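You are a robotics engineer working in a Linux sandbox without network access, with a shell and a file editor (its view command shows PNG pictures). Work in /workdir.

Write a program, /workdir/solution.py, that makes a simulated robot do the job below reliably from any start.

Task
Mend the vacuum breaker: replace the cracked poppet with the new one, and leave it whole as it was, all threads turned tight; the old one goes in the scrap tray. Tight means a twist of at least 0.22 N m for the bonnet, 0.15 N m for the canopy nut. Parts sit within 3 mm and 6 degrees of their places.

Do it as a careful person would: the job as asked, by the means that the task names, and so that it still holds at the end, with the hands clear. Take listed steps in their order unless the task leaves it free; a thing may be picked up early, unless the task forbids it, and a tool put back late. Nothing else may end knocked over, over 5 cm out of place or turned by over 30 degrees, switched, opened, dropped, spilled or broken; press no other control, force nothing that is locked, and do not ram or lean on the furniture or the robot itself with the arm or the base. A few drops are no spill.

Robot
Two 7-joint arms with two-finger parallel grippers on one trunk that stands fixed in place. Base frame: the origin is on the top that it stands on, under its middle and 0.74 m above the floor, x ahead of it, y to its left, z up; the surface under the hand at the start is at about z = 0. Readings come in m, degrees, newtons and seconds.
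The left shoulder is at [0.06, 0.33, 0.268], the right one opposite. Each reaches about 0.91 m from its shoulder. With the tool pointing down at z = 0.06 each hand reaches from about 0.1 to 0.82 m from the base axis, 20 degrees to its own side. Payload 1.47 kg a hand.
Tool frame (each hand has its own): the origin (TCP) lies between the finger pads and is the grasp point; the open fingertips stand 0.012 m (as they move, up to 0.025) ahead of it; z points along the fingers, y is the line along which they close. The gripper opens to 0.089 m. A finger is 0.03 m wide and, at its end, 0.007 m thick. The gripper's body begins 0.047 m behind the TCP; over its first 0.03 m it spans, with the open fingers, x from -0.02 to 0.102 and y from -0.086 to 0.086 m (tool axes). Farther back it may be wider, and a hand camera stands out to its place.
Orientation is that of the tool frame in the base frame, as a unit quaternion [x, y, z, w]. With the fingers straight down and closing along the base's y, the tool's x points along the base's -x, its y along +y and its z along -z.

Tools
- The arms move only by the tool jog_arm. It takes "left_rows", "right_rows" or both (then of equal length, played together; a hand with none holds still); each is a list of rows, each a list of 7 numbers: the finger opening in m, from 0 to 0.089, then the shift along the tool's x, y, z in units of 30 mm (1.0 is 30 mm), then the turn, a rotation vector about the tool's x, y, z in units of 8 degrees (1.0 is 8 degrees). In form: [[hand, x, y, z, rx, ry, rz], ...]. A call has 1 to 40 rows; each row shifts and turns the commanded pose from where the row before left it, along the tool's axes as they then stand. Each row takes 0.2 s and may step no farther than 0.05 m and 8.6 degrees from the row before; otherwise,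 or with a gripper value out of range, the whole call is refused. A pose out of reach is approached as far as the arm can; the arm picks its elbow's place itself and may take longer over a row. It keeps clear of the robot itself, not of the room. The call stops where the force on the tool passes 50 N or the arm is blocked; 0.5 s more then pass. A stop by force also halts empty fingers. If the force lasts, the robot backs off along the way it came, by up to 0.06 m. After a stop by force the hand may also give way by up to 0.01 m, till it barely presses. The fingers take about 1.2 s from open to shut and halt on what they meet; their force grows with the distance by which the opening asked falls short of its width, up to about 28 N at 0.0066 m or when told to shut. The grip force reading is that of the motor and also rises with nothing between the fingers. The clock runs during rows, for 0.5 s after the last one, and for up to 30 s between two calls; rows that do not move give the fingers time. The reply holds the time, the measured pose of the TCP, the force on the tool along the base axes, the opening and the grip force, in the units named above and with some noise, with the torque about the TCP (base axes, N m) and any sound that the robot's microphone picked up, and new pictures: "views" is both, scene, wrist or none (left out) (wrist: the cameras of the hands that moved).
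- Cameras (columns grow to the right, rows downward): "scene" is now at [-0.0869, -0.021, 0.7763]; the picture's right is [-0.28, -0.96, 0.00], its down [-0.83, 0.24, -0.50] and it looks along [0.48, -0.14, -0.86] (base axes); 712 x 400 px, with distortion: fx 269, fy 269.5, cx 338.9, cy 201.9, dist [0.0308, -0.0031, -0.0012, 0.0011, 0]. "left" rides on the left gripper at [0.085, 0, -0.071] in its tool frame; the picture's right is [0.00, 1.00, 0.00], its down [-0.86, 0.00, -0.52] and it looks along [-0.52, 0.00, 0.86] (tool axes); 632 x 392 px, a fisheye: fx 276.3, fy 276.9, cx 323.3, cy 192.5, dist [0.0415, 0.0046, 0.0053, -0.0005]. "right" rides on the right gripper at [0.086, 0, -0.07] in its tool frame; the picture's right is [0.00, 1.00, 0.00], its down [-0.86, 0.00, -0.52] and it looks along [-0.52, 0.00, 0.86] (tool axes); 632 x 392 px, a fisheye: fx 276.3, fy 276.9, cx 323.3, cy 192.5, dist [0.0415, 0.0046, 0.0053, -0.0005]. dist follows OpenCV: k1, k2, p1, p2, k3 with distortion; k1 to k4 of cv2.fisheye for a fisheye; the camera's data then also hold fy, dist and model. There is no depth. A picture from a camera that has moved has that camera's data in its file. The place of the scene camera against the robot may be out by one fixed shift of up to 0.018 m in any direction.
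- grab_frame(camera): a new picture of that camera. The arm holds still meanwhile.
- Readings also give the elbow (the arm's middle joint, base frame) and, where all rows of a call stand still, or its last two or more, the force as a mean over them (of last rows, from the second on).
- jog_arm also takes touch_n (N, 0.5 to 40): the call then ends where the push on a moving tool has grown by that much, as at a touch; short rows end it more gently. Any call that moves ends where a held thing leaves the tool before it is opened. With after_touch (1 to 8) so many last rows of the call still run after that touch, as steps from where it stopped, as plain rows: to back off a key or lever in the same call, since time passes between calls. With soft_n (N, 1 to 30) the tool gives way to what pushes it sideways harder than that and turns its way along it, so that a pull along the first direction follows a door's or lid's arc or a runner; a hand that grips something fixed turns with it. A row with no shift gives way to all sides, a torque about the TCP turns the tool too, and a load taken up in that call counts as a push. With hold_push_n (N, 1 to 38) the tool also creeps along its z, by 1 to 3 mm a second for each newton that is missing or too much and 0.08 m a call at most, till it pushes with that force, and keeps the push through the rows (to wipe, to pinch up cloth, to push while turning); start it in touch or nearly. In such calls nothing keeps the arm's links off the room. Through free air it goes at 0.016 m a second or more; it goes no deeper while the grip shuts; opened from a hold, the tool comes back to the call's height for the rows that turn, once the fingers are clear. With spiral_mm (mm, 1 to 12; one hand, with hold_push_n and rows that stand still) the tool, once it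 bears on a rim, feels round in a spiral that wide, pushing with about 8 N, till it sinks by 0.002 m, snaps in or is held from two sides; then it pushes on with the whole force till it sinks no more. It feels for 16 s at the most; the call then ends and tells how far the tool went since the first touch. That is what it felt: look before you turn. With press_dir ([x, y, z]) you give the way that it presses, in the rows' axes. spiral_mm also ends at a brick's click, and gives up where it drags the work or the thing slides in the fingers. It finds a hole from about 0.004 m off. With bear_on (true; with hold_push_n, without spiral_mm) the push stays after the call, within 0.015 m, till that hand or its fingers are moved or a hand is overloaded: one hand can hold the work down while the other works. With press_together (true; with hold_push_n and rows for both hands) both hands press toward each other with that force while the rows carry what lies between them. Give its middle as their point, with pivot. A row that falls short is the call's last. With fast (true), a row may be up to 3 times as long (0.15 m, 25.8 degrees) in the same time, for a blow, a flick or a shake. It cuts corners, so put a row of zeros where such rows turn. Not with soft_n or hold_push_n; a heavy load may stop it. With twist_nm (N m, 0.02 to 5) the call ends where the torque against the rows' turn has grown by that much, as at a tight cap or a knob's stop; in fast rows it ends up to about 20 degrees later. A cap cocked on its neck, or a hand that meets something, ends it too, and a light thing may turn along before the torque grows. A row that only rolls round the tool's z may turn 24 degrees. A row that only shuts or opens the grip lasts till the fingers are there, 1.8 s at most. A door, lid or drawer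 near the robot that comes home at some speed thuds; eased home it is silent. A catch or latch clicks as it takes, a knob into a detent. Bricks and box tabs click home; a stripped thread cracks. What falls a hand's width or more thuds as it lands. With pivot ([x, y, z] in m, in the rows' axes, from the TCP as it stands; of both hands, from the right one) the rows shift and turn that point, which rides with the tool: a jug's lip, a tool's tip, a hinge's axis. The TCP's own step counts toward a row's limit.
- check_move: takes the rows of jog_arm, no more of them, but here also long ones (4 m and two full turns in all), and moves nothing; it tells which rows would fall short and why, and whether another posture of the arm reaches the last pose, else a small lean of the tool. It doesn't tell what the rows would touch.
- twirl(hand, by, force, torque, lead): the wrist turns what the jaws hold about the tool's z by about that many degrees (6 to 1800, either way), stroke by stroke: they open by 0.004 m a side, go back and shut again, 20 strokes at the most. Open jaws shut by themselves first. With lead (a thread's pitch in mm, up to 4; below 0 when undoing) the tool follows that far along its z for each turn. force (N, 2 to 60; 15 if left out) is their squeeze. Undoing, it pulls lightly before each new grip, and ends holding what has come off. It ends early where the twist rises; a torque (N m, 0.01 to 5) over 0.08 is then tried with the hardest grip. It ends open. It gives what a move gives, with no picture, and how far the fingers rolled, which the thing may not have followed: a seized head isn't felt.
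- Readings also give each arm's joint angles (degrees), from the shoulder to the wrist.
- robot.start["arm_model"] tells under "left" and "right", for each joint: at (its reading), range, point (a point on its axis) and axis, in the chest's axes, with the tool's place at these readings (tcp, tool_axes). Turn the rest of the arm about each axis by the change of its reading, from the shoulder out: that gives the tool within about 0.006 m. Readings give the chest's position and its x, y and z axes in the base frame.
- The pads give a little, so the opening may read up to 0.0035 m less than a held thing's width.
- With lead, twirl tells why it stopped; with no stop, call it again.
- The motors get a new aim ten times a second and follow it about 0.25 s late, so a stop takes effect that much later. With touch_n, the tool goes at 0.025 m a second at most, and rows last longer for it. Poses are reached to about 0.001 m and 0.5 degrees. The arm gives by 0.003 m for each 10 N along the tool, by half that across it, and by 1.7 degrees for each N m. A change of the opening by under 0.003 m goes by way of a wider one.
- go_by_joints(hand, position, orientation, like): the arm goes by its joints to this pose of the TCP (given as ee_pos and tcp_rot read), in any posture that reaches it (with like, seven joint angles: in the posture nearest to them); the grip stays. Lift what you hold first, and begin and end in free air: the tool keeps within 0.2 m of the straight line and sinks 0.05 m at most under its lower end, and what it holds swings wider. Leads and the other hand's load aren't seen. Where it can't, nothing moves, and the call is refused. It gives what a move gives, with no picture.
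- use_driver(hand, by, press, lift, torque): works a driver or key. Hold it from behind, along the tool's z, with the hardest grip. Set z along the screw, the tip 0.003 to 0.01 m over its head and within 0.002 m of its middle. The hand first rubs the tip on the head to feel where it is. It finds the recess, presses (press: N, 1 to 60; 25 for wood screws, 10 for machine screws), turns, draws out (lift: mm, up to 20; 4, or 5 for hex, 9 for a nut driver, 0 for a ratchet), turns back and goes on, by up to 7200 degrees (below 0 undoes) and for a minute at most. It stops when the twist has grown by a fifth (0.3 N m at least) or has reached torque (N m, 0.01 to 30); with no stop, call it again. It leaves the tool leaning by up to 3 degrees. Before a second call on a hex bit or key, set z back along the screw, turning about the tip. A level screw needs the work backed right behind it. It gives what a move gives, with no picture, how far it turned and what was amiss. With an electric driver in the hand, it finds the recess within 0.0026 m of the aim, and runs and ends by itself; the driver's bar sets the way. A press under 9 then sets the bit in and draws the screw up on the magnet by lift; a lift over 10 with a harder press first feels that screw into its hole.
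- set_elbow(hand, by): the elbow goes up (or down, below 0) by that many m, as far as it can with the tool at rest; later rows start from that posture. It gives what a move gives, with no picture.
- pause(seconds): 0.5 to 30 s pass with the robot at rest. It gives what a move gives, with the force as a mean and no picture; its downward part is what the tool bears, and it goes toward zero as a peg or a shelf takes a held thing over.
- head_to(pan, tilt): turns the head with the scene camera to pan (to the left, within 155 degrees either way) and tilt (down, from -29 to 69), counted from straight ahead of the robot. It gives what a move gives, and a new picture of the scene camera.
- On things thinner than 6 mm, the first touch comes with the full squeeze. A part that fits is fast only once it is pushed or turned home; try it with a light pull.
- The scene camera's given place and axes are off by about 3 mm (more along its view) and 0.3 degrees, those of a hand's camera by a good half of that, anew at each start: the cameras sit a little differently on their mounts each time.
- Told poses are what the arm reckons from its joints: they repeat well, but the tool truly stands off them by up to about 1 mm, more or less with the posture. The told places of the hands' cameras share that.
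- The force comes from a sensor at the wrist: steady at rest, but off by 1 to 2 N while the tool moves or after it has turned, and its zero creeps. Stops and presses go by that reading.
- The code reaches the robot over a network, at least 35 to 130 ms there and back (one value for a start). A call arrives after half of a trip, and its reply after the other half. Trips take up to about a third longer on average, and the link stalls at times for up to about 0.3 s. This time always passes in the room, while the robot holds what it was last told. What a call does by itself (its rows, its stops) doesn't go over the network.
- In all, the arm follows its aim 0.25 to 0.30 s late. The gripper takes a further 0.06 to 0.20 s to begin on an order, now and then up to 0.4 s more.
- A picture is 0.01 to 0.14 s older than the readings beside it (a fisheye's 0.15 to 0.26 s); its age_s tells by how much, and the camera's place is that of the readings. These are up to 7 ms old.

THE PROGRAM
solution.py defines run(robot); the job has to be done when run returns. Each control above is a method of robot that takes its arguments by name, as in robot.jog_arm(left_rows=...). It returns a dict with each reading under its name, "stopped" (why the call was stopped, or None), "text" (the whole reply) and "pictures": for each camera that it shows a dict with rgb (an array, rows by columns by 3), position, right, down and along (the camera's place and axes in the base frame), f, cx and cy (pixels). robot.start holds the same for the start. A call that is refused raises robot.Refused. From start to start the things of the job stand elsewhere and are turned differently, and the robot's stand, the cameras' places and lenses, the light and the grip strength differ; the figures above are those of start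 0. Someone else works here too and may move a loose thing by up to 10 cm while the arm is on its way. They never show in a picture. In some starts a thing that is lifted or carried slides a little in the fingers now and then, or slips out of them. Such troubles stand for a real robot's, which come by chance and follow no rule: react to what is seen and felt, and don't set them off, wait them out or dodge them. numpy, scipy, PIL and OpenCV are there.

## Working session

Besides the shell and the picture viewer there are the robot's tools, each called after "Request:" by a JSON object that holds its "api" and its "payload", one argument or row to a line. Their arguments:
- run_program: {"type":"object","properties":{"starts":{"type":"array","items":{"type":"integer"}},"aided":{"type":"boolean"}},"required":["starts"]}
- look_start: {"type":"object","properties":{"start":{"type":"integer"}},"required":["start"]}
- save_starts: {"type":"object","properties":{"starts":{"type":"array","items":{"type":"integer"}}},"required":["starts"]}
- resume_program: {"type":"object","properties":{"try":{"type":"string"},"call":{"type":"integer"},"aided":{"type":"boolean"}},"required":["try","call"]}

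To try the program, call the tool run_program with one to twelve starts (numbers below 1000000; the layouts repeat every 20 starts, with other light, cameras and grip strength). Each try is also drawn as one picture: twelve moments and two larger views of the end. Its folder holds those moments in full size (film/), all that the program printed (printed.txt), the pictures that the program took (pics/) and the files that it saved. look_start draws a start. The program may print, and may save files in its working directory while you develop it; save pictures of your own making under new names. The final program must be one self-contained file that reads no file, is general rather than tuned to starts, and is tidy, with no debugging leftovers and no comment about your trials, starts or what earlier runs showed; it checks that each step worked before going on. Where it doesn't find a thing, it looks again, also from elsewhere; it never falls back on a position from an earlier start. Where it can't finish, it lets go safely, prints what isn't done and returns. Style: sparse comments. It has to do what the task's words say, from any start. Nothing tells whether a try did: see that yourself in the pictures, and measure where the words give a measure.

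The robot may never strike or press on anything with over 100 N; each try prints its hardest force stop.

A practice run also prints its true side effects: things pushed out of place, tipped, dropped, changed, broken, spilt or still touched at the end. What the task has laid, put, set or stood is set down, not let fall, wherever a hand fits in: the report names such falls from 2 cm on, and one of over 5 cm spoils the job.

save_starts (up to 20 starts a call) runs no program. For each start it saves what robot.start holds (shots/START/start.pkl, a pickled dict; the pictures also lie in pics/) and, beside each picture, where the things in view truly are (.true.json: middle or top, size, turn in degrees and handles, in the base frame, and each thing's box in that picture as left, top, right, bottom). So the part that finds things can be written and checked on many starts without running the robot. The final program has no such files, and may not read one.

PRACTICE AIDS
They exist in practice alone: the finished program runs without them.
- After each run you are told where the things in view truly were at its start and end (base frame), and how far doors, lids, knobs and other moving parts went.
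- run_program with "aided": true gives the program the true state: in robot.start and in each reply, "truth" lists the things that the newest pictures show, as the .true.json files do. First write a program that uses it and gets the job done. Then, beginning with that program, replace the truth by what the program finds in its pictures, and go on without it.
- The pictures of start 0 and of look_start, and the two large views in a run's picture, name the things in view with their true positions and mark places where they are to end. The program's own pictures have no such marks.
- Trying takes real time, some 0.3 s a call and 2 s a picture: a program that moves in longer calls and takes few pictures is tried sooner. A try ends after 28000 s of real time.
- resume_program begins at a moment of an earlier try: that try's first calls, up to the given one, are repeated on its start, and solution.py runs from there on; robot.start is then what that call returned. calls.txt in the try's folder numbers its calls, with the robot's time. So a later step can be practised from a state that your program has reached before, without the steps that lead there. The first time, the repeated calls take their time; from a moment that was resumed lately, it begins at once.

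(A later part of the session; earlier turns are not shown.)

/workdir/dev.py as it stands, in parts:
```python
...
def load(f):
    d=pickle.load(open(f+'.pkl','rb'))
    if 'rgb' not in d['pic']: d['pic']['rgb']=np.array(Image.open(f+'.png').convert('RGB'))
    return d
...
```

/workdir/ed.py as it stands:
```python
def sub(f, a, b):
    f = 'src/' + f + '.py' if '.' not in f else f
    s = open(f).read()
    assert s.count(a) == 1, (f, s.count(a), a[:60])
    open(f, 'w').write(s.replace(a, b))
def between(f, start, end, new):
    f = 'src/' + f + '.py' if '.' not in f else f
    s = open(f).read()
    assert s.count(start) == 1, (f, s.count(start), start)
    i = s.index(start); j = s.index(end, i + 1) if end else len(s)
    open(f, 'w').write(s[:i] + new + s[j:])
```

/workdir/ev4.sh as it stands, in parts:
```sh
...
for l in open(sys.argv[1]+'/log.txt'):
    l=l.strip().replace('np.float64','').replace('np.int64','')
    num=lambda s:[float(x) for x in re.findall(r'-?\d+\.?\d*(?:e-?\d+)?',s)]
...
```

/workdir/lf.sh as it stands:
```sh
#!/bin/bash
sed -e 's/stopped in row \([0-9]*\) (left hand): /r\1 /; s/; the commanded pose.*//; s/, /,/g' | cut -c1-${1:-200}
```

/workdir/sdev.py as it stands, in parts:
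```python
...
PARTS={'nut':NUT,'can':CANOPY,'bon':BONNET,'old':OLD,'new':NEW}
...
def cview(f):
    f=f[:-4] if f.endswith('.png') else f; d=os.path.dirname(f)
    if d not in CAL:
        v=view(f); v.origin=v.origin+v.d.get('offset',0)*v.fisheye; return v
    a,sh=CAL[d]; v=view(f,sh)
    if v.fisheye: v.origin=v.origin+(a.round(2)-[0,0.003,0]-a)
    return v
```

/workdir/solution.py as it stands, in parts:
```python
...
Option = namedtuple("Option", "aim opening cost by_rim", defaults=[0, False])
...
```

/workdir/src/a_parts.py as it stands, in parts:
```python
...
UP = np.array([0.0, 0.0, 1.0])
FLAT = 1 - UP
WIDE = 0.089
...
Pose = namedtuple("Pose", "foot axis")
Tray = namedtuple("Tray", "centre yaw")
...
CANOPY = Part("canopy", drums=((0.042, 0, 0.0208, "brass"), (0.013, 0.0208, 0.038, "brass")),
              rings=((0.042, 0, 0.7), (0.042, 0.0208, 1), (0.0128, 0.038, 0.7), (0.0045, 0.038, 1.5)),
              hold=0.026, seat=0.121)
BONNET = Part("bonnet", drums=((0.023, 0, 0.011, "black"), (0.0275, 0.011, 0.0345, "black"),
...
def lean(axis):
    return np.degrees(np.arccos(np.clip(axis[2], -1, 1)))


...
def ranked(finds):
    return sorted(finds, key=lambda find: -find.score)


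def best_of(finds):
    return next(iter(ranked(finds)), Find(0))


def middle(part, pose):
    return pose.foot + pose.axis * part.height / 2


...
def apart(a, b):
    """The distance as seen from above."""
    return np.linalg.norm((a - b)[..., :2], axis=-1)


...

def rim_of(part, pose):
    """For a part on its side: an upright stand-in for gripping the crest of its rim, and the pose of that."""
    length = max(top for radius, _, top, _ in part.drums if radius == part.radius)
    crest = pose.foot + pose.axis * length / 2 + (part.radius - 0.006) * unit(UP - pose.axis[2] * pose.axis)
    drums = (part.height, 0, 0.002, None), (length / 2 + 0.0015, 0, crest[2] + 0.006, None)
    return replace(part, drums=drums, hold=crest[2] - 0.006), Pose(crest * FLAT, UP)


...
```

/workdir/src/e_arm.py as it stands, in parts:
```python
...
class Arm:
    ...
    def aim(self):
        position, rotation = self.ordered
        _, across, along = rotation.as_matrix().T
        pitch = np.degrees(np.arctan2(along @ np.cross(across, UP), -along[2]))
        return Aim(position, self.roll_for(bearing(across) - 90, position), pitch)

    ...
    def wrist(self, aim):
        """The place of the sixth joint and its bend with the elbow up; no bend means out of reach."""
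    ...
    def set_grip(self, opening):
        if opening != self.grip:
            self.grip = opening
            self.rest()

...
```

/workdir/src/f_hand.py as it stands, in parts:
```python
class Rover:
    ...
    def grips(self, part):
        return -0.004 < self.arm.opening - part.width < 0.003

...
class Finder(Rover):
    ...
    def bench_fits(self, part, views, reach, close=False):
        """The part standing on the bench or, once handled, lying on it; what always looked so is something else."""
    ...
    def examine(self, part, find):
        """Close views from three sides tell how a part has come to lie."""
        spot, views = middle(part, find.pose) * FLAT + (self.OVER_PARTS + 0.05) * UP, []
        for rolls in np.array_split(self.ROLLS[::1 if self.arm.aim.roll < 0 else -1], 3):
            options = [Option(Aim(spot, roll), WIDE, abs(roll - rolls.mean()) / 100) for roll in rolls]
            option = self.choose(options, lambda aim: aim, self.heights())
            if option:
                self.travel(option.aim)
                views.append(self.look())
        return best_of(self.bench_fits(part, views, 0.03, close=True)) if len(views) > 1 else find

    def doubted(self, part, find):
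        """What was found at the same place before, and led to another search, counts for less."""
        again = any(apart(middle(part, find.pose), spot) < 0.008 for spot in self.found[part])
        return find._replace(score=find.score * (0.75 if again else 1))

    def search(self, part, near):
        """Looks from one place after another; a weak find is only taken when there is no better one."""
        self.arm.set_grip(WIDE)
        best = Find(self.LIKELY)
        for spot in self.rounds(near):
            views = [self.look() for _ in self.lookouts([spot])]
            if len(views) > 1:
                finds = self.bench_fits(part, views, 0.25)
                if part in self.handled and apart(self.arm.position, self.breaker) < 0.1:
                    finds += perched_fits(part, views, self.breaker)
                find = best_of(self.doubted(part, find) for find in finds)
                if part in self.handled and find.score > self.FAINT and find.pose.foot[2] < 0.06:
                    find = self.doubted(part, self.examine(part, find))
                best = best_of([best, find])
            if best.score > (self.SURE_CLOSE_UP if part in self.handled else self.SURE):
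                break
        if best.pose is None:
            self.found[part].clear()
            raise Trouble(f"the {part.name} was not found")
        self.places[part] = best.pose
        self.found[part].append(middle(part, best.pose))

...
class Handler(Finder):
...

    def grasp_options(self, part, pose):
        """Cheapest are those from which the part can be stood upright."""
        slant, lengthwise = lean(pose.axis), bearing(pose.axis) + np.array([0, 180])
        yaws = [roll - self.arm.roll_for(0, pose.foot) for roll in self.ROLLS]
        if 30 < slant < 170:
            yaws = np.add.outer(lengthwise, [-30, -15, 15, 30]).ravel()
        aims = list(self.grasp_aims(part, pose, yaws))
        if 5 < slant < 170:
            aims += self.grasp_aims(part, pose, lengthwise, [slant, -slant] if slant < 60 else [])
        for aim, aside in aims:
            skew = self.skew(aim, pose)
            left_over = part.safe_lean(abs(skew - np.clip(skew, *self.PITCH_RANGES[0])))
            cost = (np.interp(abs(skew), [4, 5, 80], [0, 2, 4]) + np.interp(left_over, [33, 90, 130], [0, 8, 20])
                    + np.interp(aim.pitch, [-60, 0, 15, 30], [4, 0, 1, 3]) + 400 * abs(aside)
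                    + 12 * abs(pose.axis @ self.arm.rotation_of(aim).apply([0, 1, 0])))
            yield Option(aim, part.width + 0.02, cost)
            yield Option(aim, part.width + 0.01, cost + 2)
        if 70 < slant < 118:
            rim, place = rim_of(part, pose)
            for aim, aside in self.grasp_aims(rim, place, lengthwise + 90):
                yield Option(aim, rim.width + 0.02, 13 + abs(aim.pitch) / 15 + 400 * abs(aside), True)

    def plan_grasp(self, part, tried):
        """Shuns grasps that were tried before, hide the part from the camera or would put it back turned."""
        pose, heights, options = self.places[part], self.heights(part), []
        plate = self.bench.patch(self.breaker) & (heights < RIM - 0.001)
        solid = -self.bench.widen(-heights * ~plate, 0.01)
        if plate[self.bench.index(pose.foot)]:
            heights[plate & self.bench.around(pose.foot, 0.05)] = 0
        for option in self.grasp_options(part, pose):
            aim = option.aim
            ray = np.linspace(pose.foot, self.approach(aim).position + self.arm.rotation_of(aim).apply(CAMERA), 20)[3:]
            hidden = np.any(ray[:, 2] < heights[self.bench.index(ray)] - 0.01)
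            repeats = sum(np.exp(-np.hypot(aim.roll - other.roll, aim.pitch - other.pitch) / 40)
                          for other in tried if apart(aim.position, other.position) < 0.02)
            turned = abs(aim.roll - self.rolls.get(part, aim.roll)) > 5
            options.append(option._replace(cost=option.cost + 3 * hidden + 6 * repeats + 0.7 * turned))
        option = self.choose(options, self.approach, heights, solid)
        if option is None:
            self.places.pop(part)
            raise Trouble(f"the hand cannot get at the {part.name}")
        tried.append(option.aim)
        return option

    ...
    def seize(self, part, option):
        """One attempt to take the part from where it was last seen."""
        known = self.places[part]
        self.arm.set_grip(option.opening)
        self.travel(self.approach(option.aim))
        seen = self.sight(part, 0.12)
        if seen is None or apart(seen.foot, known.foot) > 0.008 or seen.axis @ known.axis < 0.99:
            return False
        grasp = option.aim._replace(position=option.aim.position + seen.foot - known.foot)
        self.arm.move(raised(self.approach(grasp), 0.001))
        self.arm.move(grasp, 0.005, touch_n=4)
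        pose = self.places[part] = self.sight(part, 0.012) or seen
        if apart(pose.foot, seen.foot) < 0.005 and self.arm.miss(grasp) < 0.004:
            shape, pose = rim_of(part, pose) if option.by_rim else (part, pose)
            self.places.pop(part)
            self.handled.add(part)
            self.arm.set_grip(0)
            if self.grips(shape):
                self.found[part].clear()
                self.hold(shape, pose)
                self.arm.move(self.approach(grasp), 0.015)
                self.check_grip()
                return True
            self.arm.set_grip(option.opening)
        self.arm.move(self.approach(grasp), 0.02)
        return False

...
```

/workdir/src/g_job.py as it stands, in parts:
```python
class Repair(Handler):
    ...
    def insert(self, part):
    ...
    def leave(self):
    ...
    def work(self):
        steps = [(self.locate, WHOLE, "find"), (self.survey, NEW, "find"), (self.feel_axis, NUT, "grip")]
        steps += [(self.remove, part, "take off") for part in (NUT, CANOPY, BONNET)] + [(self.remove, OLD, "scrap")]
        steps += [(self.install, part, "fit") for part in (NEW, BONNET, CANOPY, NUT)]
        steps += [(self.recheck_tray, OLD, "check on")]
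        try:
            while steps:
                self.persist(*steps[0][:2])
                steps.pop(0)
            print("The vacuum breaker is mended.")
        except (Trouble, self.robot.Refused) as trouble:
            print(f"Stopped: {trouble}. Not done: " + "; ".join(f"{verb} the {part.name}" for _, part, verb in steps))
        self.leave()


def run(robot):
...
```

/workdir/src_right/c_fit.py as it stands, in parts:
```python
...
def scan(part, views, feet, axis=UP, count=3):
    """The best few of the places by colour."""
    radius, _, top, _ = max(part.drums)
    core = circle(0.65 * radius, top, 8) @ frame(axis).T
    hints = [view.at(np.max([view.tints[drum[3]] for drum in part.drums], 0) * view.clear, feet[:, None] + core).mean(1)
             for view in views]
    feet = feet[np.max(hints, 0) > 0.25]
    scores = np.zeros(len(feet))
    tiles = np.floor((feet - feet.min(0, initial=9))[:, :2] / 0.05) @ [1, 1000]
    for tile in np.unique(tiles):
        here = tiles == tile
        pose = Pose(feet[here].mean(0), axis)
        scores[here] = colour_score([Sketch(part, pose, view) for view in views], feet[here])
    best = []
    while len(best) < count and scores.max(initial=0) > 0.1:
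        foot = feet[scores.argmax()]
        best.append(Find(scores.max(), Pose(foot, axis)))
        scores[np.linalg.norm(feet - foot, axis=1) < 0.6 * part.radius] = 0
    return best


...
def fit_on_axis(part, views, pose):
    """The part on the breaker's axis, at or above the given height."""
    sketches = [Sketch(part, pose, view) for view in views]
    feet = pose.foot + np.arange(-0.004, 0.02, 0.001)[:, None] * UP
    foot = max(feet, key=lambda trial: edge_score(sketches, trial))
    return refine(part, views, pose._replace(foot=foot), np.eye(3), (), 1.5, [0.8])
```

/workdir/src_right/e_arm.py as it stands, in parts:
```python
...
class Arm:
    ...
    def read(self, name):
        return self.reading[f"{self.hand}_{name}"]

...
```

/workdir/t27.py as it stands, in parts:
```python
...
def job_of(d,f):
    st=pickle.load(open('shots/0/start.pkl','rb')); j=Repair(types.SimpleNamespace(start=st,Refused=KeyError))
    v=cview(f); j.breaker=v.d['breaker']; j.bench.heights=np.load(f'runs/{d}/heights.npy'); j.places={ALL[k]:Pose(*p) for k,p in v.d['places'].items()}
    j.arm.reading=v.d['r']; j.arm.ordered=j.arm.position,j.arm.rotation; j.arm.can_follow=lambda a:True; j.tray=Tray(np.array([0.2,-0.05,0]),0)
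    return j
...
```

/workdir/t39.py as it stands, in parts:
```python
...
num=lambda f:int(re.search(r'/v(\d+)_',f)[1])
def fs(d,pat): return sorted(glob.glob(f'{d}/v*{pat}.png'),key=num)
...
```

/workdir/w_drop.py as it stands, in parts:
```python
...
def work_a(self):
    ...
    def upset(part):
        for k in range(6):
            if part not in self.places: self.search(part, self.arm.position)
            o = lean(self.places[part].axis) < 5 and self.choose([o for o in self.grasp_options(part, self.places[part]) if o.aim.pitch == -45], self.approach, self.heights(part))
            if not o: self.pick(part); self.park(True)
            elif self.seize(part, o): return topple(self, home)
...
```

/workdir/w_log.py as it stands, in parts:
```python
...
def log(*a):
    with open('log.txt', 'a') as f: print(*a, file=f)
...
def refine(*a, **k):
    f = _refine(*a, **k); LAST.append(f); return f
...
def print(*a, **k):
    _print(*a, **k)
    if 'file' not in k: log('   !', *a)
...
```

```bash
cd /workdir && cp -r src src_035 && python3 - <<'P'
from ed import *
sub('src/f_hand.py','return -0.004 < self.arm.opening - part.width < 0.003','return part.width - 0.004 < self.arm.opening < 1.08 * part.width + 0.002')
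sub('src/f_hand.py','''        return best_of(self.bench_fits(part, views, 0.03, close=True)) if len(views) > 1 else find

    def doubted(self, part, find):
        """What was found at the same place before, and led to another search, counts for less."""
        again = any(apart(middle(part, find.pose), spot) < 0.008 for spot in self.found[part])
        return find._replace(score=find.score * (0.75 if again else 1))
''','''        return self.likeliest(part, self.bench_fits(part, views, 0.03, close=True)) if len(views) > 1 else find

    def likeliest(self, part, finds):
        """What was found at the same place before, and led to another search, counts for less."""
        def trust(find):
            return 0.75 if any(apart(middle(part, find.pose), spot) < 0.008 for spot in self.found[part]) else 1

        return best_of(find._replace(score=find.score * trust(find)) for find in finds)
''')
sub('src/f_hand.py','''                find = best_of(self.doubted(part, find) for find in finds)
''','''                find = self.likeliest(part, finds)
''')
sub('src/f_hand.py','find = self.doubted(part, self.examine(part, find))','find = self.examine(part, find)')
sub('src/c_fit.py','''    """The best few of the places by colour."""
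''','''    """The best few of the places by colour."""
    if not len(feet):
        return []
''')
P
cat t27.py | head -40
cat > t45.py <<'P'
from t39 import *
def case(d,k,n,pose=None,show=8):
    part=PARTS[k]; T={}
    for f in fs('runs/'+d,''):
        if num(f)>n+15: break
        for t in pickle.load(open(f[:-4]+'.pkl','rb'))['truth'] or []: T[t['name']]=t
    t=T[part.name]; c=np.array(t['centre']); tr=T['scrap tray']
    names=[f for f in fs('runs/'+d,k+'_*search') if num(f)>n][:3]; vs=[cview(f) for f in names]
    j=job_of(d,names[-1]); j.tray=Tray(np.array(tr['centre'])*FLAT,tr['yaw']); j.handled.add(part); j.places.pop(part,0)
    F=ranked(j.bench_fits(part,vs,0.25))
    for f in F[:3]: print(d,c,t['tilt'],'score %.2f'%f.score,(middle(part,f.pose)-c).round(4),round(lean(f.pose.axis)))
    print(j.tray,tr['centre'],tr['yaw'])
    j.places[part]=F[0].pose; tried=[]
    try:
        for i in range(show):
            o=j.plan_grasp(part,tried); print('    ',round(o.aim.roll),round(o.aim.pitch),round(o.opening,3),round(o.cost),o.by_rim,'bend',round(j.arm.wrist(o.aim)[1]))
    except Trouble as e: print('   ',e)
    return j
if __name__=='__main__': case('035_start6','nut',60)
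P
python3 t45.py
```

```text
from sdev import *
import types
np.set_printoptions(precision=4,suppress=True)
ALL={p.name:p for p in PARTS.values()}
def job_of(d,f):
    st=pickle.load(open('shots/0/start.pkl','rb')); j=Repair(types.SimpleNamespace(start=st,Refused=KeyError))
    v=cview(f); j.breaker=v.d['breaker']; j.bench.heights=np.load(f'runs/{d}/heights.npy'); j.places={ALL[k]:Pose(*p) for k,p in v.d['places'].items()}
    j.arm.reading=v.d['r']; j.arm.ordered=j.arm.position,j.arm.rotation; j.arm.can_follow=lambda a:True; j.tray=Tray(np.array([0.2,-0.05,0]),0)
    return j
if __name__=='__main__':
  for d,c in (('022_start24',[0.319,0.108]),('022_start31',[0.451,-0.151]),('022_start27',[0.325,-0.26])):
    j=job_of(d,sorted(glob.glob(f'runs/{d}/v*_nut_*search*.png'))[-1]); print(d,open(f'runs/{d}/log.txt').read().count('check left'))
    for pose in (Pose(np.array([*c,0]),UP),Pose(np.array([*c,0.015]),-UP)):
        j.places[NUT]=pose; t=time.time()
        try: o=j.plan_grasp(NUT,[]); print(o,round(time.time()-t,1))
        except Trouble as e: print(e)
035_start6 [ 0.37  -0.073  0.167] 0 score 0.52 [-0.0623 -0.0147 -0.1595] 180
035_start6 [ 0.37  -0.073  0.167] 0 score 0.43 [-0.0625 -0.0148 -0.1595] 0
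035_start6 [ 0.37  -0.073  0.167] 0 score 0.43 [-0.0626 -0.0137 -0.1588] 172
Tray(centre=array([ 0.24, -0.02,  0.  ]), yaw=100) [0.242, -0.029, 0.014] -80.0
     90 -45 0.049 40 False bend 28
     -120 15 0.049 42 False bend 20
     106 -58 0.049 44 False bend 58
     -90 30 0.049 45 False bend 30
     91 -58 0.049 49 False bend 27
     -120 15 0.049 50 False bend 20
     -90 30 0.049 54 False bend 30
     90 -45 0.049 54 False bend 28
```

```bash
cd /workdir && cat > t46.py <<'P'
import glob,re,numpy as np
E=[]
for f in glob.glob('runs/035_*/log.txt'):
    for l in open(f):
        m=re.search(r'# find_tray \(Tray\(centre=array\(\[([^]]*)\]\), yaw=(\d+)\), \[([^]]*)\]',l)
        if m:
            a=np.array(eval(m[1]));b=np.array(eval(m[3])); E.append(np.linalg.norm((a-b)[:2]))
print(len(E),np.percentile(E,[25,50,75,90,97]).round(4))
P
python3 t46.py; grep "find_tray" runs/035_start6/log.txt | head -5 | cut -c1-140; sed -n 96,112p runs/035_start6/log.txt | cut -c1-120
```

```text
512 [0.001  0.0014 0.0041 0.0061 0.0072]
   # find_tray (Tray(centre=array([ 0.24, -0.03,  0.  ]), yaw=100), [0.242, -0.029, 0.014]) cpu 0.2
   # find_tray (Tray(centre=array([ 0.24, -0.03,  0.  ]), yaw=100), [0.242, -0.029, 0.014]) cpu 0.2
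   # find_tray (Tray(centre=array([ 0.24, -0.02,  0.  ]), yaw=100), [0.237, -0.018, 0.014]) cpu 0.2
   # find_tray (Tray(centre=array([ 0.235, -0.01 ,  0.   ]), yaw=110), [0.234, -0.011, 0.014]) cpu 0.2
   # find_tray (Tray(centre=array([ 0.235, -0.01 ,  0.   ]), yaw=110), [0.234, -0.011, 0.014]) cpu 0.2
92 174.0 nut withdraw.set_grip.rest [0.314, -0.1161, 0.1863] q7 [33, 12, 29, 112, -7, 58, -15] E [0.1329, 0.2518, 0.5459
93 175.9 nut withdraw.move [0.3146, -0.1165, 0.2164] q7 [33, 10, 29, 108, -5, 63, -16] E [0.127, 0.2561, 0.548] F [0.2, 
95 178.0 nut pick.search.set_grip.rest [0.3148, -0.1164, 0.2162] q7 [33, 10, 29, 108, -5, 63, -16] E [0.127, 0.2561, 0.5
97 181.9 nut pick.search.lookouts.travel.travel [0.3153, -0.115, 0.2218] q7 [24, 11, 38, 108, -7, 64, -114] E [0.133, 0.
98 182.7 nut pick.search.look.rest [0.3153, -0.115, 0.2218] q7 [24, 11, 38, 108, -7, 64, -114] E [0.133, 0.261, 0.5479] 
100 187.3 nut pick.search.lookouts.travel.travel [0.3154, -0.1154, 0.2213] q7 [34, 10, 28, 108, -5, 64, 4] E [0.125, 0.2
101 188.1 nut pick.search.look.rest [0.3154, -0.1154, 0.2213] q7 [34, 10, 28, 108, -5, 64, 4] E [0.125, 0.2559, 0.549] F
103 192.8 nut pick.search.lookouts.travel.travel [0.3159, -0.1152, 0.2211] q7 [42, 9, 20, 107, -3, 64, 122] E [0.12, 0.2
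104 193.6 nut pick.search.look.rest [0.3159, -0.1151, 0.2211] q7 [42, 9, 20, 107, -3, 64, 122] E [0.12, 0.2528, 0.549] F
   # find_tray (Tray(centre=array([ 0.24, -0.02,  0.  ]), yaw=100), [0.237, -0.018, 0.014]) cpu 0.2
   # bench_fits canopy nut mid [ 0.3077 -0.0877  0.0075] lean 180 err [-0.3  0.3 -0.5] tilt 180 s0.51 c0.00 e0.62 (0.54 
   # perched_fits canopy nut mid [ 0.3694 -0.0763  0.1677] lean 47 err [ 61.4  11.7 159.7] tilt 180 s0.08 c0.00 e0.24  c
106 210.0 nut pick.search.examine.travel.travel [0.3072, -0.0878, 0.121] q7 [27, 13, 34, 122, -10, 48, -98] E [0.145, 0.
107 210.8 nut pick.search.examine.look.rest [0.3073, -0.0878, 0.1213] q7 [27, 13, 34, 122, -10, 48, -98] E [0.1439, 0.25
108    check left hand would fall short: row 18, 21, 22 (row 18: the arm would meet the other arm; short by 0.003 m and 
109    check left hand would fall short: row 16, 17, 18, 19, 20, 21, 22 (row 16: the arm would meet the other arm; short
110    check left hand would fall short: row 17, 18, 19, 20, 21, 22, 23 (row 17: the arm would meet the other arm; short
```

```bash
cd /workdir && sed -n 108,112p runs/035_start6/log.txt | cut -c1-300; sed -n 1,3p runs/035_start6/log.txt | cut -c1-200; cat runs/035_*/log.txt | grep -o "row [0-9]*: [a-zA-Z' 0-9]*" | sed 's/row [0-9]*: //' | sort | uniq -c | sort -rn | head
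```

```text
106 210.0 nut pick.search.examine.travel.travel [0.3072, -0.0878, 0.121] q7 [27, 13, 34, 122, -10, 48, -98] E [0.145, 0.2552, 0.5431] F [-0.1, -0.5, 1.3] Tz -0.05 o 0.0888   
107 210.8 nut pick.search.examine.look.rest [0.3073, -0.0878, 0.1213] q7 [27, 13, 34, 122, -10, 48, -98] E [0.1439, 0.2551, 0.5432] F [-0.16, -0.45, 1.34] Tz -0.05 o 0.0888   
108    check left hand would fall short: row 18, 21, 22 (row 18: the arm would meet the other arm; short by 0.003 m and 8.0 degrees; no clear posture reaches the last pose from here; it does with the tool turned by [-10.0, -4.0, -11.0] degrees about the base axes)
109    check left hand would fall short: row 16, 17, 18, 19, 20, 21, 22 (row 16: the arm would meet the other arm; short by 0.0 m and 5.0 degrees; no clear posture reaches the last pose from here; it does with the tool turned by [-2.0, -12.0, -9.0] degrees about the base a
110    check left hand would fall short: row 17, 18, 19, 20, 21, 22, 23 (row 17: the arm would meet the other arm; short by 0.0 m and 5.0 degrees; no clear posture reaches the last pose from here; it does with the tool turned by [3.0, -24.0, -18.0] degrees about the base a
1 2.5 x RIGHT.locate.clear_right_arm [0.4181, -0.123, 0.7651] q7 [21, 0, 9, 35, 0, 100, 120] E [0.106, -0.304, 0.5611] F [3.9, -5.1, -3.5] Tz 0.68 o 0.0888   
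2 3.3 x locate.find_breaker.look.rest [0.3188, 0.0295, 0.3939] q7 [40, -15, 8, 105, 2, 90, -133] E [0.0381, 0.3399, 0.565] F [0.01, 0.2, -0.15] Tz -0.01 o 0.0888   
3 6.2 x locate.circle_breaker.travel.travel [0.3671, -0.069, 0.2595] q7 [42, 6, 11, 105, -1, 70, -134] E [0.1121, 0.2688, 0.555] F [0.13, -0.41, -0.17] Tz -0.01 o 0.0888   
    264 the arm would meet the other arm
    100 the arm would meet the robot's body
     19 the arm is stretched
```

```bash
cd /workdir && python3 - <<'P'
from ed import *
sub('src/a_parts.py','hold=0.026, seat=0.121)','hold=0.026, seat=0.121, leans=(91, 180))')
sub('src/a_parts.py','''def rim_of(part, pose):''','''def as_gripped(part, pose):
    """The canopy on its side or back is taken across its cup instead of its hub."""
    return replace(part, drums=part.drums[::-1]) if part is CANOPY and lean(pose.axis) > 70 else part


def rim_of(part, pose):''')
sub('src/f_hand.py','for option in self.grasp_options(part, pose):','for option in self.grasp_options(as_gripped(part, pose), pose):')
sub('src/f_hand.py','if option.by_rim else (part, pose)','if option.by_rim else (as_gripped(part, pose), pose)')
sub('src/f_hand.py','''            options.append(option._replace(cost=option.cost + 3 * hidden + 6 * repeats + 0.7 * turned))''',
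'''            bulk = 300 * (option.opening - part.width) * bool(tried) * (not option.by_rim)
            options.append(option._replace(cost=option.cost + 3 * hidden + 6 * repeats + 0.7 * turned + bulk))''')
sub('src/e_arm.py','''            self.grip = opening
''','''            self.grip = min(opening, WIDE)
''')
P
cat > t47.py <<'P'
from t45 import *
for d in ('035_start5','035_start7'):
    n=[int(l.split()[0]) for l in open(f'runs/{d}/log.txt').read().split('DROPPED canopy [')[0].split('\n') if re.match(r'\d+ \d',l)][-1]
    case(d,'can',n,show=3)
P
python3 t47.py
```

```text
035_start5 [ 0.403 -0.206  0.019] 180 score 0.63 [-0.0002  0.0005  0.    ] 180
035_start5 [ 0.403 -0.206  0.019] 180 score 0.63 [-0.0002  0.0005  0.    ] 180
035_start5 [ 0.403 -0.206  0.019] 180 score 0.63 [-0.0003  0.0005  0.    ] 180
Tray(centre=array([ 0.169, -0.069,  0.   ]), yaw=-179.0) [0.169, -0.069, 0.014] -179.0
     -119 0 0.104 34 False bend 50
     -119 0 0.094 62 False bend 50
     -119 0 0.094 68 False bend 50
035_start7 [ 0.339 -0.171  0.019] 180 score 0.73 [0.0002 0.0005 0.    ] 180
035_start7 [ 0.339 -0.171  0.019] 180 score 0.73 [0.0002 0.0005 0.    ] 180
035_start7 [ 0.339 -0.171  0.019] 180 score 0.73 [0.0002 0.0005 0.    ] 180
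Tray(centre=array([ 0.25, -0.12,  0.  ]), yaw=90) [0.25, -0.119, 0.014] -92.0
     -120 15 0.104 20 False bend 29
     -120 15 0.094 48 False bend 29
     -120 15 0.094 54 False bend 29
```

```bash
cd /workdir && python3 - <<'P'
from ed import *
sub('src/f_hand.py','''            yield Option(aim, part.width + 0.02, cost)
            yield Option(aim, part.width + 0.01, cost + 2)
''','''            for gap, extra in ((0.02, 3 * snug), (0.01, 2)):
                yield Option(aim, min(part.width + gap, WIDE), cost + extra)
''')
sub('src/f_hand.py','''            bulk = 300 * (option.opening - part.width) * bool(tried) * (not option.by_rim)
            options.append(option._replace(cost=option.cost + 3 * hidden + 6 * repeats + 0.7 * turned + bulk))''','''            options.append(option._replace(cost=option.cost + 3 * hidden + 6 * repeats + 0.7 * turned))''')
sub('src/f_hand.py','def grasp_options(self, part, pose):','def grasp_options(self, part, pose, snug):')
sub('src/f_hand.py','self.grasp_options(as_gripped(part, pose), pose)','self.grasp_options(as_gripped(part, pose), pose, snug=bool(tried))')
sub('w_drop.py','self.grasp_options(part, self.places[part])','self.grasp_options(part, self.places[part], 0)')
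P
(cat src/*.py w_log.py; echo "MODE='a'; PART=CANOPY"; cat w_drop.py; echo LIMIT=800) > solution.py && python3 -c "import solution"
```

```text
(no output)
```

Request:
{"api": "run_program", "payload": {
  "starts": [1,7],
  "aided": true
}}

```text
start 1: the program ran to its end; ended at 801 s after 552 calls; force stops 0; side effects: none; picture: runs/036_start1/film.png
truly, at the start (base frame, m): new poppet middle [0.23, -0.234, 0.029], turned -163.0 degrees; canopy middle [0.42, -0.073, 0.14], turned -90.0 degrees; bonnet middle [0.42, -0.073, 0.139], turned -90.0 degrees; canopy nut middle [0.42, -0.073, 0.167], turned -90.0 degrees; scrap top [0.25, -0.053, 0.004], turned -175.0 degrees; faucet handle middle [0.425, 0.092, 0.017], turned -90.0 degrees; blue cartridge middle [0.345, 0.092, 0.025], turned -90.0 degrees; spout cap middle [0.5, 0.162, 0.01], turned -90.0 degrees; red button middle [0.425, 0.167, 0.008], turned -90.0 degrees; bonnet nut middle [0.345, 0.167, 0.011], turned -90.0 degrees; scrap tray middle [0.25, -0.053, 0.014], turned -175.0 degrees; leaflet middle [0.619, -0.184, 0.133], turned -84.0 degrees; handle flange middle [0.265, 0.092, 0.019], turned -90.0 degrees; seat seal middle [0.265, 0.167, 0.005], turned -90.0 degrees
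truly, at the end (base frame, m): new poppet middle [0.23, -0.234, 0.029], turned -163.0 degrees; canopy middle [0.287, -0.195, 0.019], turned 103.0 degrees; bonnet middle [0.42, -0.073, 0.139], turned -90.0 degrees; canopy nut middle [0.374, 0.03, 0.008], turned 29.0 degrees; scrap top [0.25, -0.053, 0.004], turned -175.0 degrees; scrap tray middle [0.25, -0.053, 0.014], turned -175.0 degrees; handle flange middle [0.265, 0.092, 0.019], turned -90.0 degrees; blue cartridge middle [0.345, 0.092, 0.025], turned -90.0 degrees; leaflet middle [0.619, -0.184, 0.133], turned -84.0 degrees; faucet handle middle [0.425, 0.092, 0.017], turned -90.0 degrees; seat seal middle [0.265, 0.167, 0.005], turned -90.0 degrees; bonnet nut middle [0.345, 0.167, 0.011], turned -90.0 degrees; red button middle [0.425, 0.167, 0.008], turned -90.0 degrees; spout cap middle [0.5, 0.162, 0.01], turned -90.0 degrees
                                                   ^^^^^^^^^^^^^^^^^^^^^^
<run_path>.Halt: watchdog

start 7: the program ran to its end; ended at 802 s after 524 calls; force stops 0; side effects: none; picture: runs/036_start7/film.png
truly, at the start (base frame, m): new poppet middle [0.245, -0.295, 0.029], turned -170.0 degrees; canopy middle [0.42, -0.173, 0.14], turned -90.0 degrees; canopy nut middle [0.42, -0.173, 0.167], turned -90.0 degrees; scrap top [0.28, -0.123, 0.004], turned -90.0 degrees; faucet handle middle [0.425, -0.008, 0.017], turned -90.0 degrees; blue cartridge middle [0.345, -0.008, 0.025], turned -90.0 degrees; bonnet nut middle [0.345, 0.067, 0.011], turned -90.0 degrees; red button middle [0.425, 0.067, 0.008], turned -90.0 degrees; handle flange middle [0.265, -0.008, 0.019], turned -90.0 degrees; spout cap middle [0.5, 0.062, 0.01], turned -90.0 degrees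; seat seal middle [0.265, 0.067, 0.005], turned -90.0 degrees; scrap tray middle [0.28, -0.123, 0.014], turned -90.0 degrees; leaflet middle [0.638, -0.274, 0.133], turned -92.0 degrees; swivel spout middle [0.285, 0.24, 0.053], turned 0.0 degrees
truly, at the end (base frame, m): new poppet middle [0.245, -0.295, 0.029], turned -170.0 degrees; canopy middle [0.106, -0.138, 0.042], turned -128.0 degrees; bonnet middle [0.42, -0.173, 0.139], turned -90.0 degrees; canopy nut middle [0.325, -0.231, 0.008], turned 147.0 degrees; scrap top [0.28, -0.123, 0.004], turned -90.0 degrees; scrap tray middle [0.28, -0.123, 0.014], turned -90.0 degrees; handle flange middle [0.265, -0.008, 0.019], turned -90.0 degrees; blue cartridge middle [0.345, -0.008, 0.025], turned -90.0 degrees; seat seal middle [0.265, 0.067, 0.005], turned -90.0 degrees; bonnet nut middle [0.345, 0.067, 0.011], turned -90.0 degrees; faucet handle middle [0.425, -0.008, 0.017], turned -90.0 degrees; red button middle [0.425, 0.067, 0.008], turned -90.0 degrees
                                                   ^^^^^^^^^^^^^^^^^^^^^^
<run_path>.Halt: watchdog
```

```bash
cd /workdir; ./ev4.sh runs/036_start{1,7} | cut -c1-700; grep -h "cpu [0-9][0-9]" runs/036_start1/log.txt | awk '{print $2,$NF}' | head -8 | tr '\n' ' '
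```

```text
== runs/036_start1
F0/0:.65 v v g0(0) v 
DROP[0.207,-0.152,0.041]90 F91/90:.45 C91/90:.47 g0(5) v F0/0:.61 C0/0:.65 g0(2) OK 120s t0 v 
DROP[0.218,-0.169,0.043]85 F91/90:.47 C91/90:.49 g0(5) v F0/0:.65 C0/0:.67 g0(2) OK 117s t0 v 
DROP[0.219,-0.326,0.041]90 F91/90:.48 C91/90:.50 g0(5) v F0/0:.63 C0/0:.66 g0(2) OK 123s t0 v 
DROP[0.228,-0.174,0.041]93 F180/180:.60 !                                                   ^^^^^^^^^ 
== runs/036_start7
F0/0:.70 v v 
DROP[0.127,-0.18,0.041]90 F91/90:.51 C91/90:.50 g-15(7) v F0/0:.64 C0/0:.71 g0(2) OK 120s t0 v 
DROP[0.161,-0.16,0.041]90 F91/90:.49 C91/90:.52 g0(5) v F0/0:.64 C0/0:.71 g0(2) OK 121s t0 v 
DROP[0.108,-0.173,0.041]95 F180/180:.69 C180/180:.64 g30(16) v F180/180:.65 C180/180:.64 g-45(20) v F180/180:.61 C180/180:.65 g-45(20) v !                                                   ^^^^^^^^^ 
```

```bash
cd /workdir && n=$(grep -n "DROPPED" runs/036_start7/log.txt | tail -1 | cut -d: -f1); tail -n +$n runs/036_start7/log.txt | grep "plan_grasp\|seize\.\(set_grip\)\|set_down\|# lower\|park.*travel" | sed 's/q7.*F \[/F [/; s/np.float64//g; s/stopped in //; s/(left hand): the force on the tool changed.*//; s/array//; s/cpu.*//; s/pick.[a-z]*.//; s/Tz [-0-9.]* //' | cut -c1-170 | head -50; grep -o "# [a-z_]* .*cpu [0-9.]*" runs/036_start7/log.txt | awk '{s[$2]+=$NF} END{for(k in s) printf "%s %.0f; ", k, s[k]}'
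```

```text
   # plan_grasp (([ 0.1445, -0.2017,  0.0355]), 106, 30, 0.089, (16.3), False) 
381 609.4 can work_a.set_grip.rest [0.1444, -0.2018, 0.0363] F [-0.18, -0.08, 0.2] o 0.084   
395 621.3 can work_a.travel [0.1189, -0.1488, 0.1243] F [-2.1, -0.7, -1.3] o 0.084  can:[0.105, -0.138, 0.117],-143,135  
396 623.5 can work_a.travel [0.119, -0.1497, 0.1213] F [-1.4, -0.4, -1.6] o 0.084  can:[0.105, -0.139, 0.128],-129,92  
398 629.9 can work_a.set_down.lower [0.1188, -0.1497, 0.0355] F [-0.3, -0.2, 0.0] o 0.084  can:[0.105, -0.139, 0.042],-129,92 STOP row 25 
399 630.7 can work_a.set_down.lower.rest [0.1188, -0.1497, 0.0355] F [-0.25, -0.24, -0.01] o 0.084   
   # lower -0.4 
400 631.7 can work_a.set_down.release.set_grip.rest [0.1187, -0.1496, 0.0354] F [-0.33, -0.26, -0.11] o 0.0889  can:[0.06, -0.119, 0.023],-132,165  
401 633.2 can work_a.set_down.move [0.1179, -0.1489, 0.1204] F [-0.2, 0.1, -0.3] o 0.0889  can:[0.056, -0.117, 0.019],-133,180  
   # plan_grasp (([ 0.0519, -0.1156,  0.0372]), -104, -45, 0.089, (19.6), False) 
434 689.1 can work_a.set_grip.rest [0.0517, -0.1162, 0.0371] F [0.09, 0.07, 0.42] o 0.0832   
457 700.9 can work_a.travel [0.1186, -0.1493, 0.1183] F [1.3, 0.6, -1.1] o 0.0832  can:[0.104, -0.139, 0.123],52,91  
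459 706.7 can work_a.set_down.lower [0.119, -0.1495, 0.0375] F [0.0, 0.1, 0.2] o 0.0832  can:[0.104, -0.139, 0.042],52,91 STOP row 21 
460 707.4 can work_a.set_down.lower.rest [0.119, -0.1495, 0.0375] F [-0.05, -0.02, 0.21] o 0.0832   
   # lower 3.9 
461 708.4 can work_a.set_down.release.set_grip.rest [0.1191, -0.1494, 0.0374] F [-0.02, 0.1, 0.08] o 0.0889  can:[0.107, -0.137, 0.041],52,90  
462 710.0 can work_a.set_down.move [0.1187, -0.1486, 0.1188] F [-0.2, -0.1, -0.3] o 0.0889  can:[0.063, -0.097, 0.02],17,176  
   # plan_grasp (([ 0.0592, -0.0918,  0.0372]), -150, -45, 0.089, (20.0), False) 
496 774.8 can work_a.set_grip.rest [0.0593, -0.0918, 0.0365] F [0.02, -0.07, 0.36] o 0.0827   
517 787.6 can work_a.travel [0.1189, -0.1489, 0.1211] F [1.7, 0.6, -1.7] o 0.0827  can:[0.105, -0.138, 0.126],-128,91  
519 793.7 can work_a.set_down.lower [0.1194, -0.1486, 0.037] F [-0.2, -0.1, 0.3] o 0.0827  can:[0.105, -0.138, 0.042],-128,91 STOP row 23 
520 794.5 can work_a.set_down.lower.rest [0.1194, -0.1486, 0.037] F [-0.23, -0.11, 0.22] o 0.0827   
   # lower 0.2 
521 795.5 can work_a.set_down.release.set_grip.rest [0.1194, -0.1486, 0.0369] F [-0.25, -0.19, 0.1] o 0.0889  can:[0.106, -0.138, 0.042],-128,90  
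522 797.0 can work_a.set_down.move [0.1193, -0.1488, 0.1214] F [-0.1, -0.1, -0.2] o 0.0889   
placing_aim 4; calibrate 1; feel_axis 0; find_tray 3; lower 0; spot_is_free 1; plan_grasp 2; chart 0; sight 5; bench_fits 46; 
```

```bash
cd /workdir && sed -i 's/leans=(91, 180)/leans=(89, 180)/' src/a_parts.py && grep -n "does not sit home" -B24 runs/035_start3/log.txt | grep -v check | sed 's/q7.*F \[/F [/; s/np.float64//g; s/stopped in //; s/(left hand): the force on the tool changed.*//; s/array//; s/cpu.*//; s/Tz [-0-9.]* //' | cut -c1-190; grep -h "fit_on_axis new" runs/03[25]_*/log.txt | sed 's/.*err//; s/cpu.*//' | tr '\n' ';'
```

```text
403-387 757.2 new pick.seize.move [0.2029, -0.1266, 0.1111] F [-0.2, 0.1, -0.2] o 0.0336   
404-388 759.7 new pick.seize.move [0.2037, -0.1263, 0.0648] F [0.0, -0.3, -0.1] o 0.0336   
405-389 760.5 new pick.seize.sight.bench_view.look.rest [0.2035, -0.1265, 0.0651] F [0.21, -0.25, -0.14] o 0.0336   
406-   # sight new poppet mid [ 0.2035 -0.1259  0.029 ] lean 0 err [ 0.5 -0.9  0. ] tilt 0 (0.72 c0.91 e0.68 [ 0.204 -0.126  0.   ] l0) 
407-390 762.1 new pick.seize.set_grip.rest [0.2035, -0.1265, 0.0651] F [0.23, -0.29, -0.14] o 0.014  new:[0.203, -0.125, 0.029],-178,1  
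408-391 763.4 new pick.seize.move [0.2033, -0.1263, 0.1107] F [-0.3, -0.3, -0.5] o 0.014  new:[0.203, -0.126, 0.075],-178,1  
409-392 766.4 new insert.travel.travel [0.37, -0.0738, 0.1996] F [0.52, 0.0, -0.33] o 0.014  new:[0.37, -0.073, 0.164],-158,1  
410-393 767.2 new insert.inspect_held.look.rest [0.3699, -0.0737, 0.1993] F [0.35, -0.11, -0.42] o 0.014  new:[0.37, -0.073, 0.163],-158,1  
411-   # fit_held new poppet mid [ 0.3709 -0.0748  0.1649] lean 1 err [ 0.9 -1.8  1.9] tilt 1 s0.52 c0.00 e0.55 moved [ 1.4 -1.8  1.7] 
412-394 768.1 new insert.move [0.3695, -0.0727, 0.1877] F [0.0, -0.1, -0.3] o 0.014  new:[0.369, -0.072, 0.152],-158,1  
413-395 774.1 new insert.lower [0.3695, -0.0728, 0.1426] F [0.2, -0.3, 0.7] o 0.0136  new:[0.369, -0.072, 0.104],-155,0 STOP row 27 
414-396 774.9 new insert.lower.rest [0.3695, -0.0728, 0.1425] F [0.11, -0.09, 0.57] o 0.0136   
415-   # lower 4.1 
416-397 776.4 new release.set_grip.rest [0.3695, -0.0728, 0.1425] F [0.08, -0.21, 0.21] o 0.0188   
417-398 777.5 new move [0.3699, -0.0729, 0.1739] F [-0.2, -0.2, -0.5] o 0.0188   
418-399 778.3 new confirm.look.rest [0.3699, -0.073, 0.1739] F [0.06, -0.08, -0.09] o 0.0188   
419-400 780.4 new confirm.turn [0.3694, -0.0732, 0.1738] F [-0.4, 0.2, -0.5] o 0.0188   
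420-401 781.1 new confirm.look.rest [0.3698, -0.073, 0.1739] F [-0.43, 0.39, -0.37] o 0.0188   
421-   # fit_on_axis new poppet mid [ 0.3699 -0.0729  0.1098] lean 0 err [ 0.9 -0.9  5.8] tilt 0 s0.18 c0.00 e0.40 
422-402 782.6 new confirm.take_off.grip_mounted.set_grip.rest [0.3698, -0.073, 0.1738] F [-0.44, 0.37, -0.31] o 0.0196   
423-403 787.8 new confirm.take_off.grip_mounted.travel.travel [0.3703, -0.0726, 0.1745] F [0.2, -0.1, 0.0] o 0.0196   
424-404 789.9 new confirm.take_off.grip_mounted.move [0.37, -0.0729, 0.146] F [0.6, -0.6, -0.4] o 0.0196   
425-405 791.3 new confirm.take_off.grip_mounted.set_grip.rest [0.3699, -0.0728, 0.1465] F [0.21, -0.07, 0.04] o 0.0136   
426-406 794.1 new confirm.take_off.move [0.3697, -0.0726, 0.1986] F [-0.1, 0.1, -0.4] o 0.0136  new:[0.369, -0.072, 0.156],-155,0  
427:   ! Trying again: the new poppet does not sit home.
 [0.3 0.4 1.2] tilt 0 s0.23 c0.00 e0.47 ; [0.6 0.9 1.4] tilt 0 s0.22 c0.00 e0.45 ; [0.3 0.7 1.6] tilt 0 s0.22 c0.00 e0.43 ; [-0.3 -0.4  0.8] tilt 0 s0.24 c0.00 e0.48 ; [0.4 0.2 1.3] tilt 0 s0.22 c0.00 e0.46 ; [ 0.3 -0.6  0.8] tilt 0 s0.23 c0.00 e0.48 ; [0.2 0.2 0.9] tilt 0 s0.22 c0.00 e0.45 ; [-0.  -0.2  1.3] tilt 0 s0.20 c0.00 e0.43 ; [-0.2 -0.4  1.2] tilt 0 s0.23 c0.00 e0.46 ; [-0.7 -0.7  0.8] tilt 0 s0.21 c0.00 e0.44 ; [ 0.6 -0.3  1.1] tilt 0 s0.22 c0.00 e0.44 ; [1.3 0.3 0.9] tilt 0 s0.22 c0.00 e0.45 ; [0.3 0.6 1.2] tilt 0 s0.23 c0.00 e0.46 ; [ 0.3 -0.   1. ] tilt 0 s0.22 c0.00 e0.46 ; [ 0.8 -0.3  0.7] tilt 0 s0.23 c0.00 e0.47 ; [ 0.9 -0.9  5.8] tilt 0 s0.18 c0.00 e0.40 ; [ 0.9 -0.6  0.6] tilt 0 s0.24 c0.00 e0.49 ;
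```

```bash
cd /workdir && grep -n "leans=(89" src/a_parts.py && cat > t48.py <<'P'
from t39 import *
import collections
R=collections.defaultdict(list)
for d in sorted(glob.glob('runs/02[0-9]_*')+glob.glob('runs/03*')):
    for k in ('new','bon','can','nut'):
        F=fs(d,'_'+k+'_*confirm')
        for a,b in zip(F[::2],F[1::2]):
            try: vs=[cview(a),cview(b)]
            except Exception as e: continue
            part=PARTS[k]; pose=Pose(vs[0].d['breaker']+part.seat*UP,UP)
            f=fit_on_axis(part,vs,pose); h=refine(part,vs,pose,np.eye(3),(),1.5,[0.8]); g=refine(part,vs,pose,np.eye(3))
            R[k].append((f.score,(f.pose.foot[2]-part.seat)*1e3,h.score,(h.pose.foot[2]-part.seat)*1e3,g.score,(g.pose.foot[2]-part.seat)*1e3))
            if R[k][-1][1]>2.5 or f.score<0.19: print(a,np.round(R[k][-1],2))
for k,r in R.items(): print(k,len(r)); print(np.percentile(r,[0,5,50,95,100],axis=0).T.round(2))
P
python3 t48.py
```

```text
85:              hold=0.026, seat=0.121, leans=(89, 180))
runs/033_start2/v402_new_confirm.png [0.2  2.54 0.23 0.55 0.23 0.63]
runs/035_start3/v399_new_confirm.png [0.18 5.81 0.23 0.4  0.24 0.89]
new 39
[[0.18 0.2  0.22 0.24 0.24]
 [0.57 0.71 1.08 1.73 5.81]
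 [0.2  0.21 0.22 0.24 0.24]
 [0.4  0.56 0.93 1.41 1.61]
 [0.2  0.21 0.22 0.24 0.24]
 [0.57 0.69 1.14 2.49 2.59]]
bon 35
[[ 0.48  0.49  0.52  0.54  0.56]
 [-0.87 -0.7  -0.17  0.2   0.45]
 [ 0.48  0.49  0.52  0.54  0.56]
 [-0.61 -0.57 -0.17  0.2   0.45]
 [ 0.48  0.49  0.52  0.54  0.56]
 [-0.65 -0.59 -0.19  0.19  0.49]]
can 33
[[ 0.43  0.46  0.49  0.52  0.52]
 [-0.55 -0.35  0.17  0.81  1.02]
 [ 0.43  0.46  0.49  0.52  0.52]
 [-0.55 -0.31  0.17  0.64  0.86]
 [ 0.43  0.46  0.49  0.52  0.52]
 [-0.46 -0.31  0.12  0.72  0.9 ]]
nut 30
[[ 0.25  0.31  0.5   0.6   0.62]
 [-0.2  -0.18  0.32  0.82  0.96]
 [ 0.25  0.31  0.5   0.6   0.62]
 [-0.2  -0.18  0.32  0.79  0.96]
 [ 0.25  0.3   0.5   0.61  0.62]
 [-0.15 -0.1   0.33  0.76  0.81]]
```

```bash
cd /workdir && python3 - <<'P'
from ed import *
s=open('src/c_fit.py').read()
if 'for guess in (pose, pose._replace' not in s:
    sub('src/c_fit.py','''    return refine(part, views, pose._replace(foot=foot), np.eye(3), (), 1.5, [0.8])
''','''    return best_of(refine(part, views, guess, np.eye(3), (), 1.5, [0.8]) for guess in (pose, pose._replace(foot=foot)))
''')
s=open('src/g_job.py').read()
if 'finally' not in s:
    sub('src/g_job.py','''for _, part, verb in steps))
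        self.leave()
''','''for _, part, verb in steps))
        finally:
            self.leave()
''')
P
cat src/*.py > solution.py && awk 'length>120' solution.py | wc -l && python3 - <<'P'
import ast,re,collections
src=open('/workdir/solution.py').read(); t=ast.parse(src)
names=set()
for n in ast.walk(t):
    if isinstance(n,(ast.FunctionDef,ast.ClassDef)): names.add(n.name)
    elif isinstance(n,ast.alias): names.add(n.asname or n.name)
    elif isinstance(n,ast.Name) and isinstance(n.ctx,ast.Store): names.add(n.id)
    elif isinstance(n,ast.Attribute) and isinstance(n.ctx,ast.Store): names.add(n.attr)
c=collections.Counter(re.findall(r'\w+',src))
print('used once:',[n for n in names if c[n]<2])
for f in ast.walk(t):
    if isinstance(f,ast.FunctionDef):
        loads={n.id for n in ast.walk(f) if isinstance(n,ast.Name) and isinstance(n.ctx,ast.Load)}
        st={n.id for n in ast.walk(f) if isinstance(n,ast.Name) and isinstance(n.ctx,ast.Store)}|{a.arg for a in f.args.args}
        if st-loads-{'_','self'}: print(f.name,st-loads-{'_','self'})
import sys; sys.path.insert(0,'/workdir'); import solution
P
python3 t48.py | head -4; grep -n "open(\|truth\|pickle" solution.py; wc -l solution.py
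```

```text
0
used once: []
new 39
[[0.2  0.21 0.22 0.24 0.24]
 [0.4  0.57 0.94 1.57 1.64]
 [0.2  0.21 0.22 0.24 0.24]
1542 solution.py
```

```bash
cd /workdir && cat src/*.py | cmp - solution.py && cp solution.py backup_037.py && ls runs | sed 's/.*_start//' | sort -n | uniq | tail -3
```

```text
41
42
43
```

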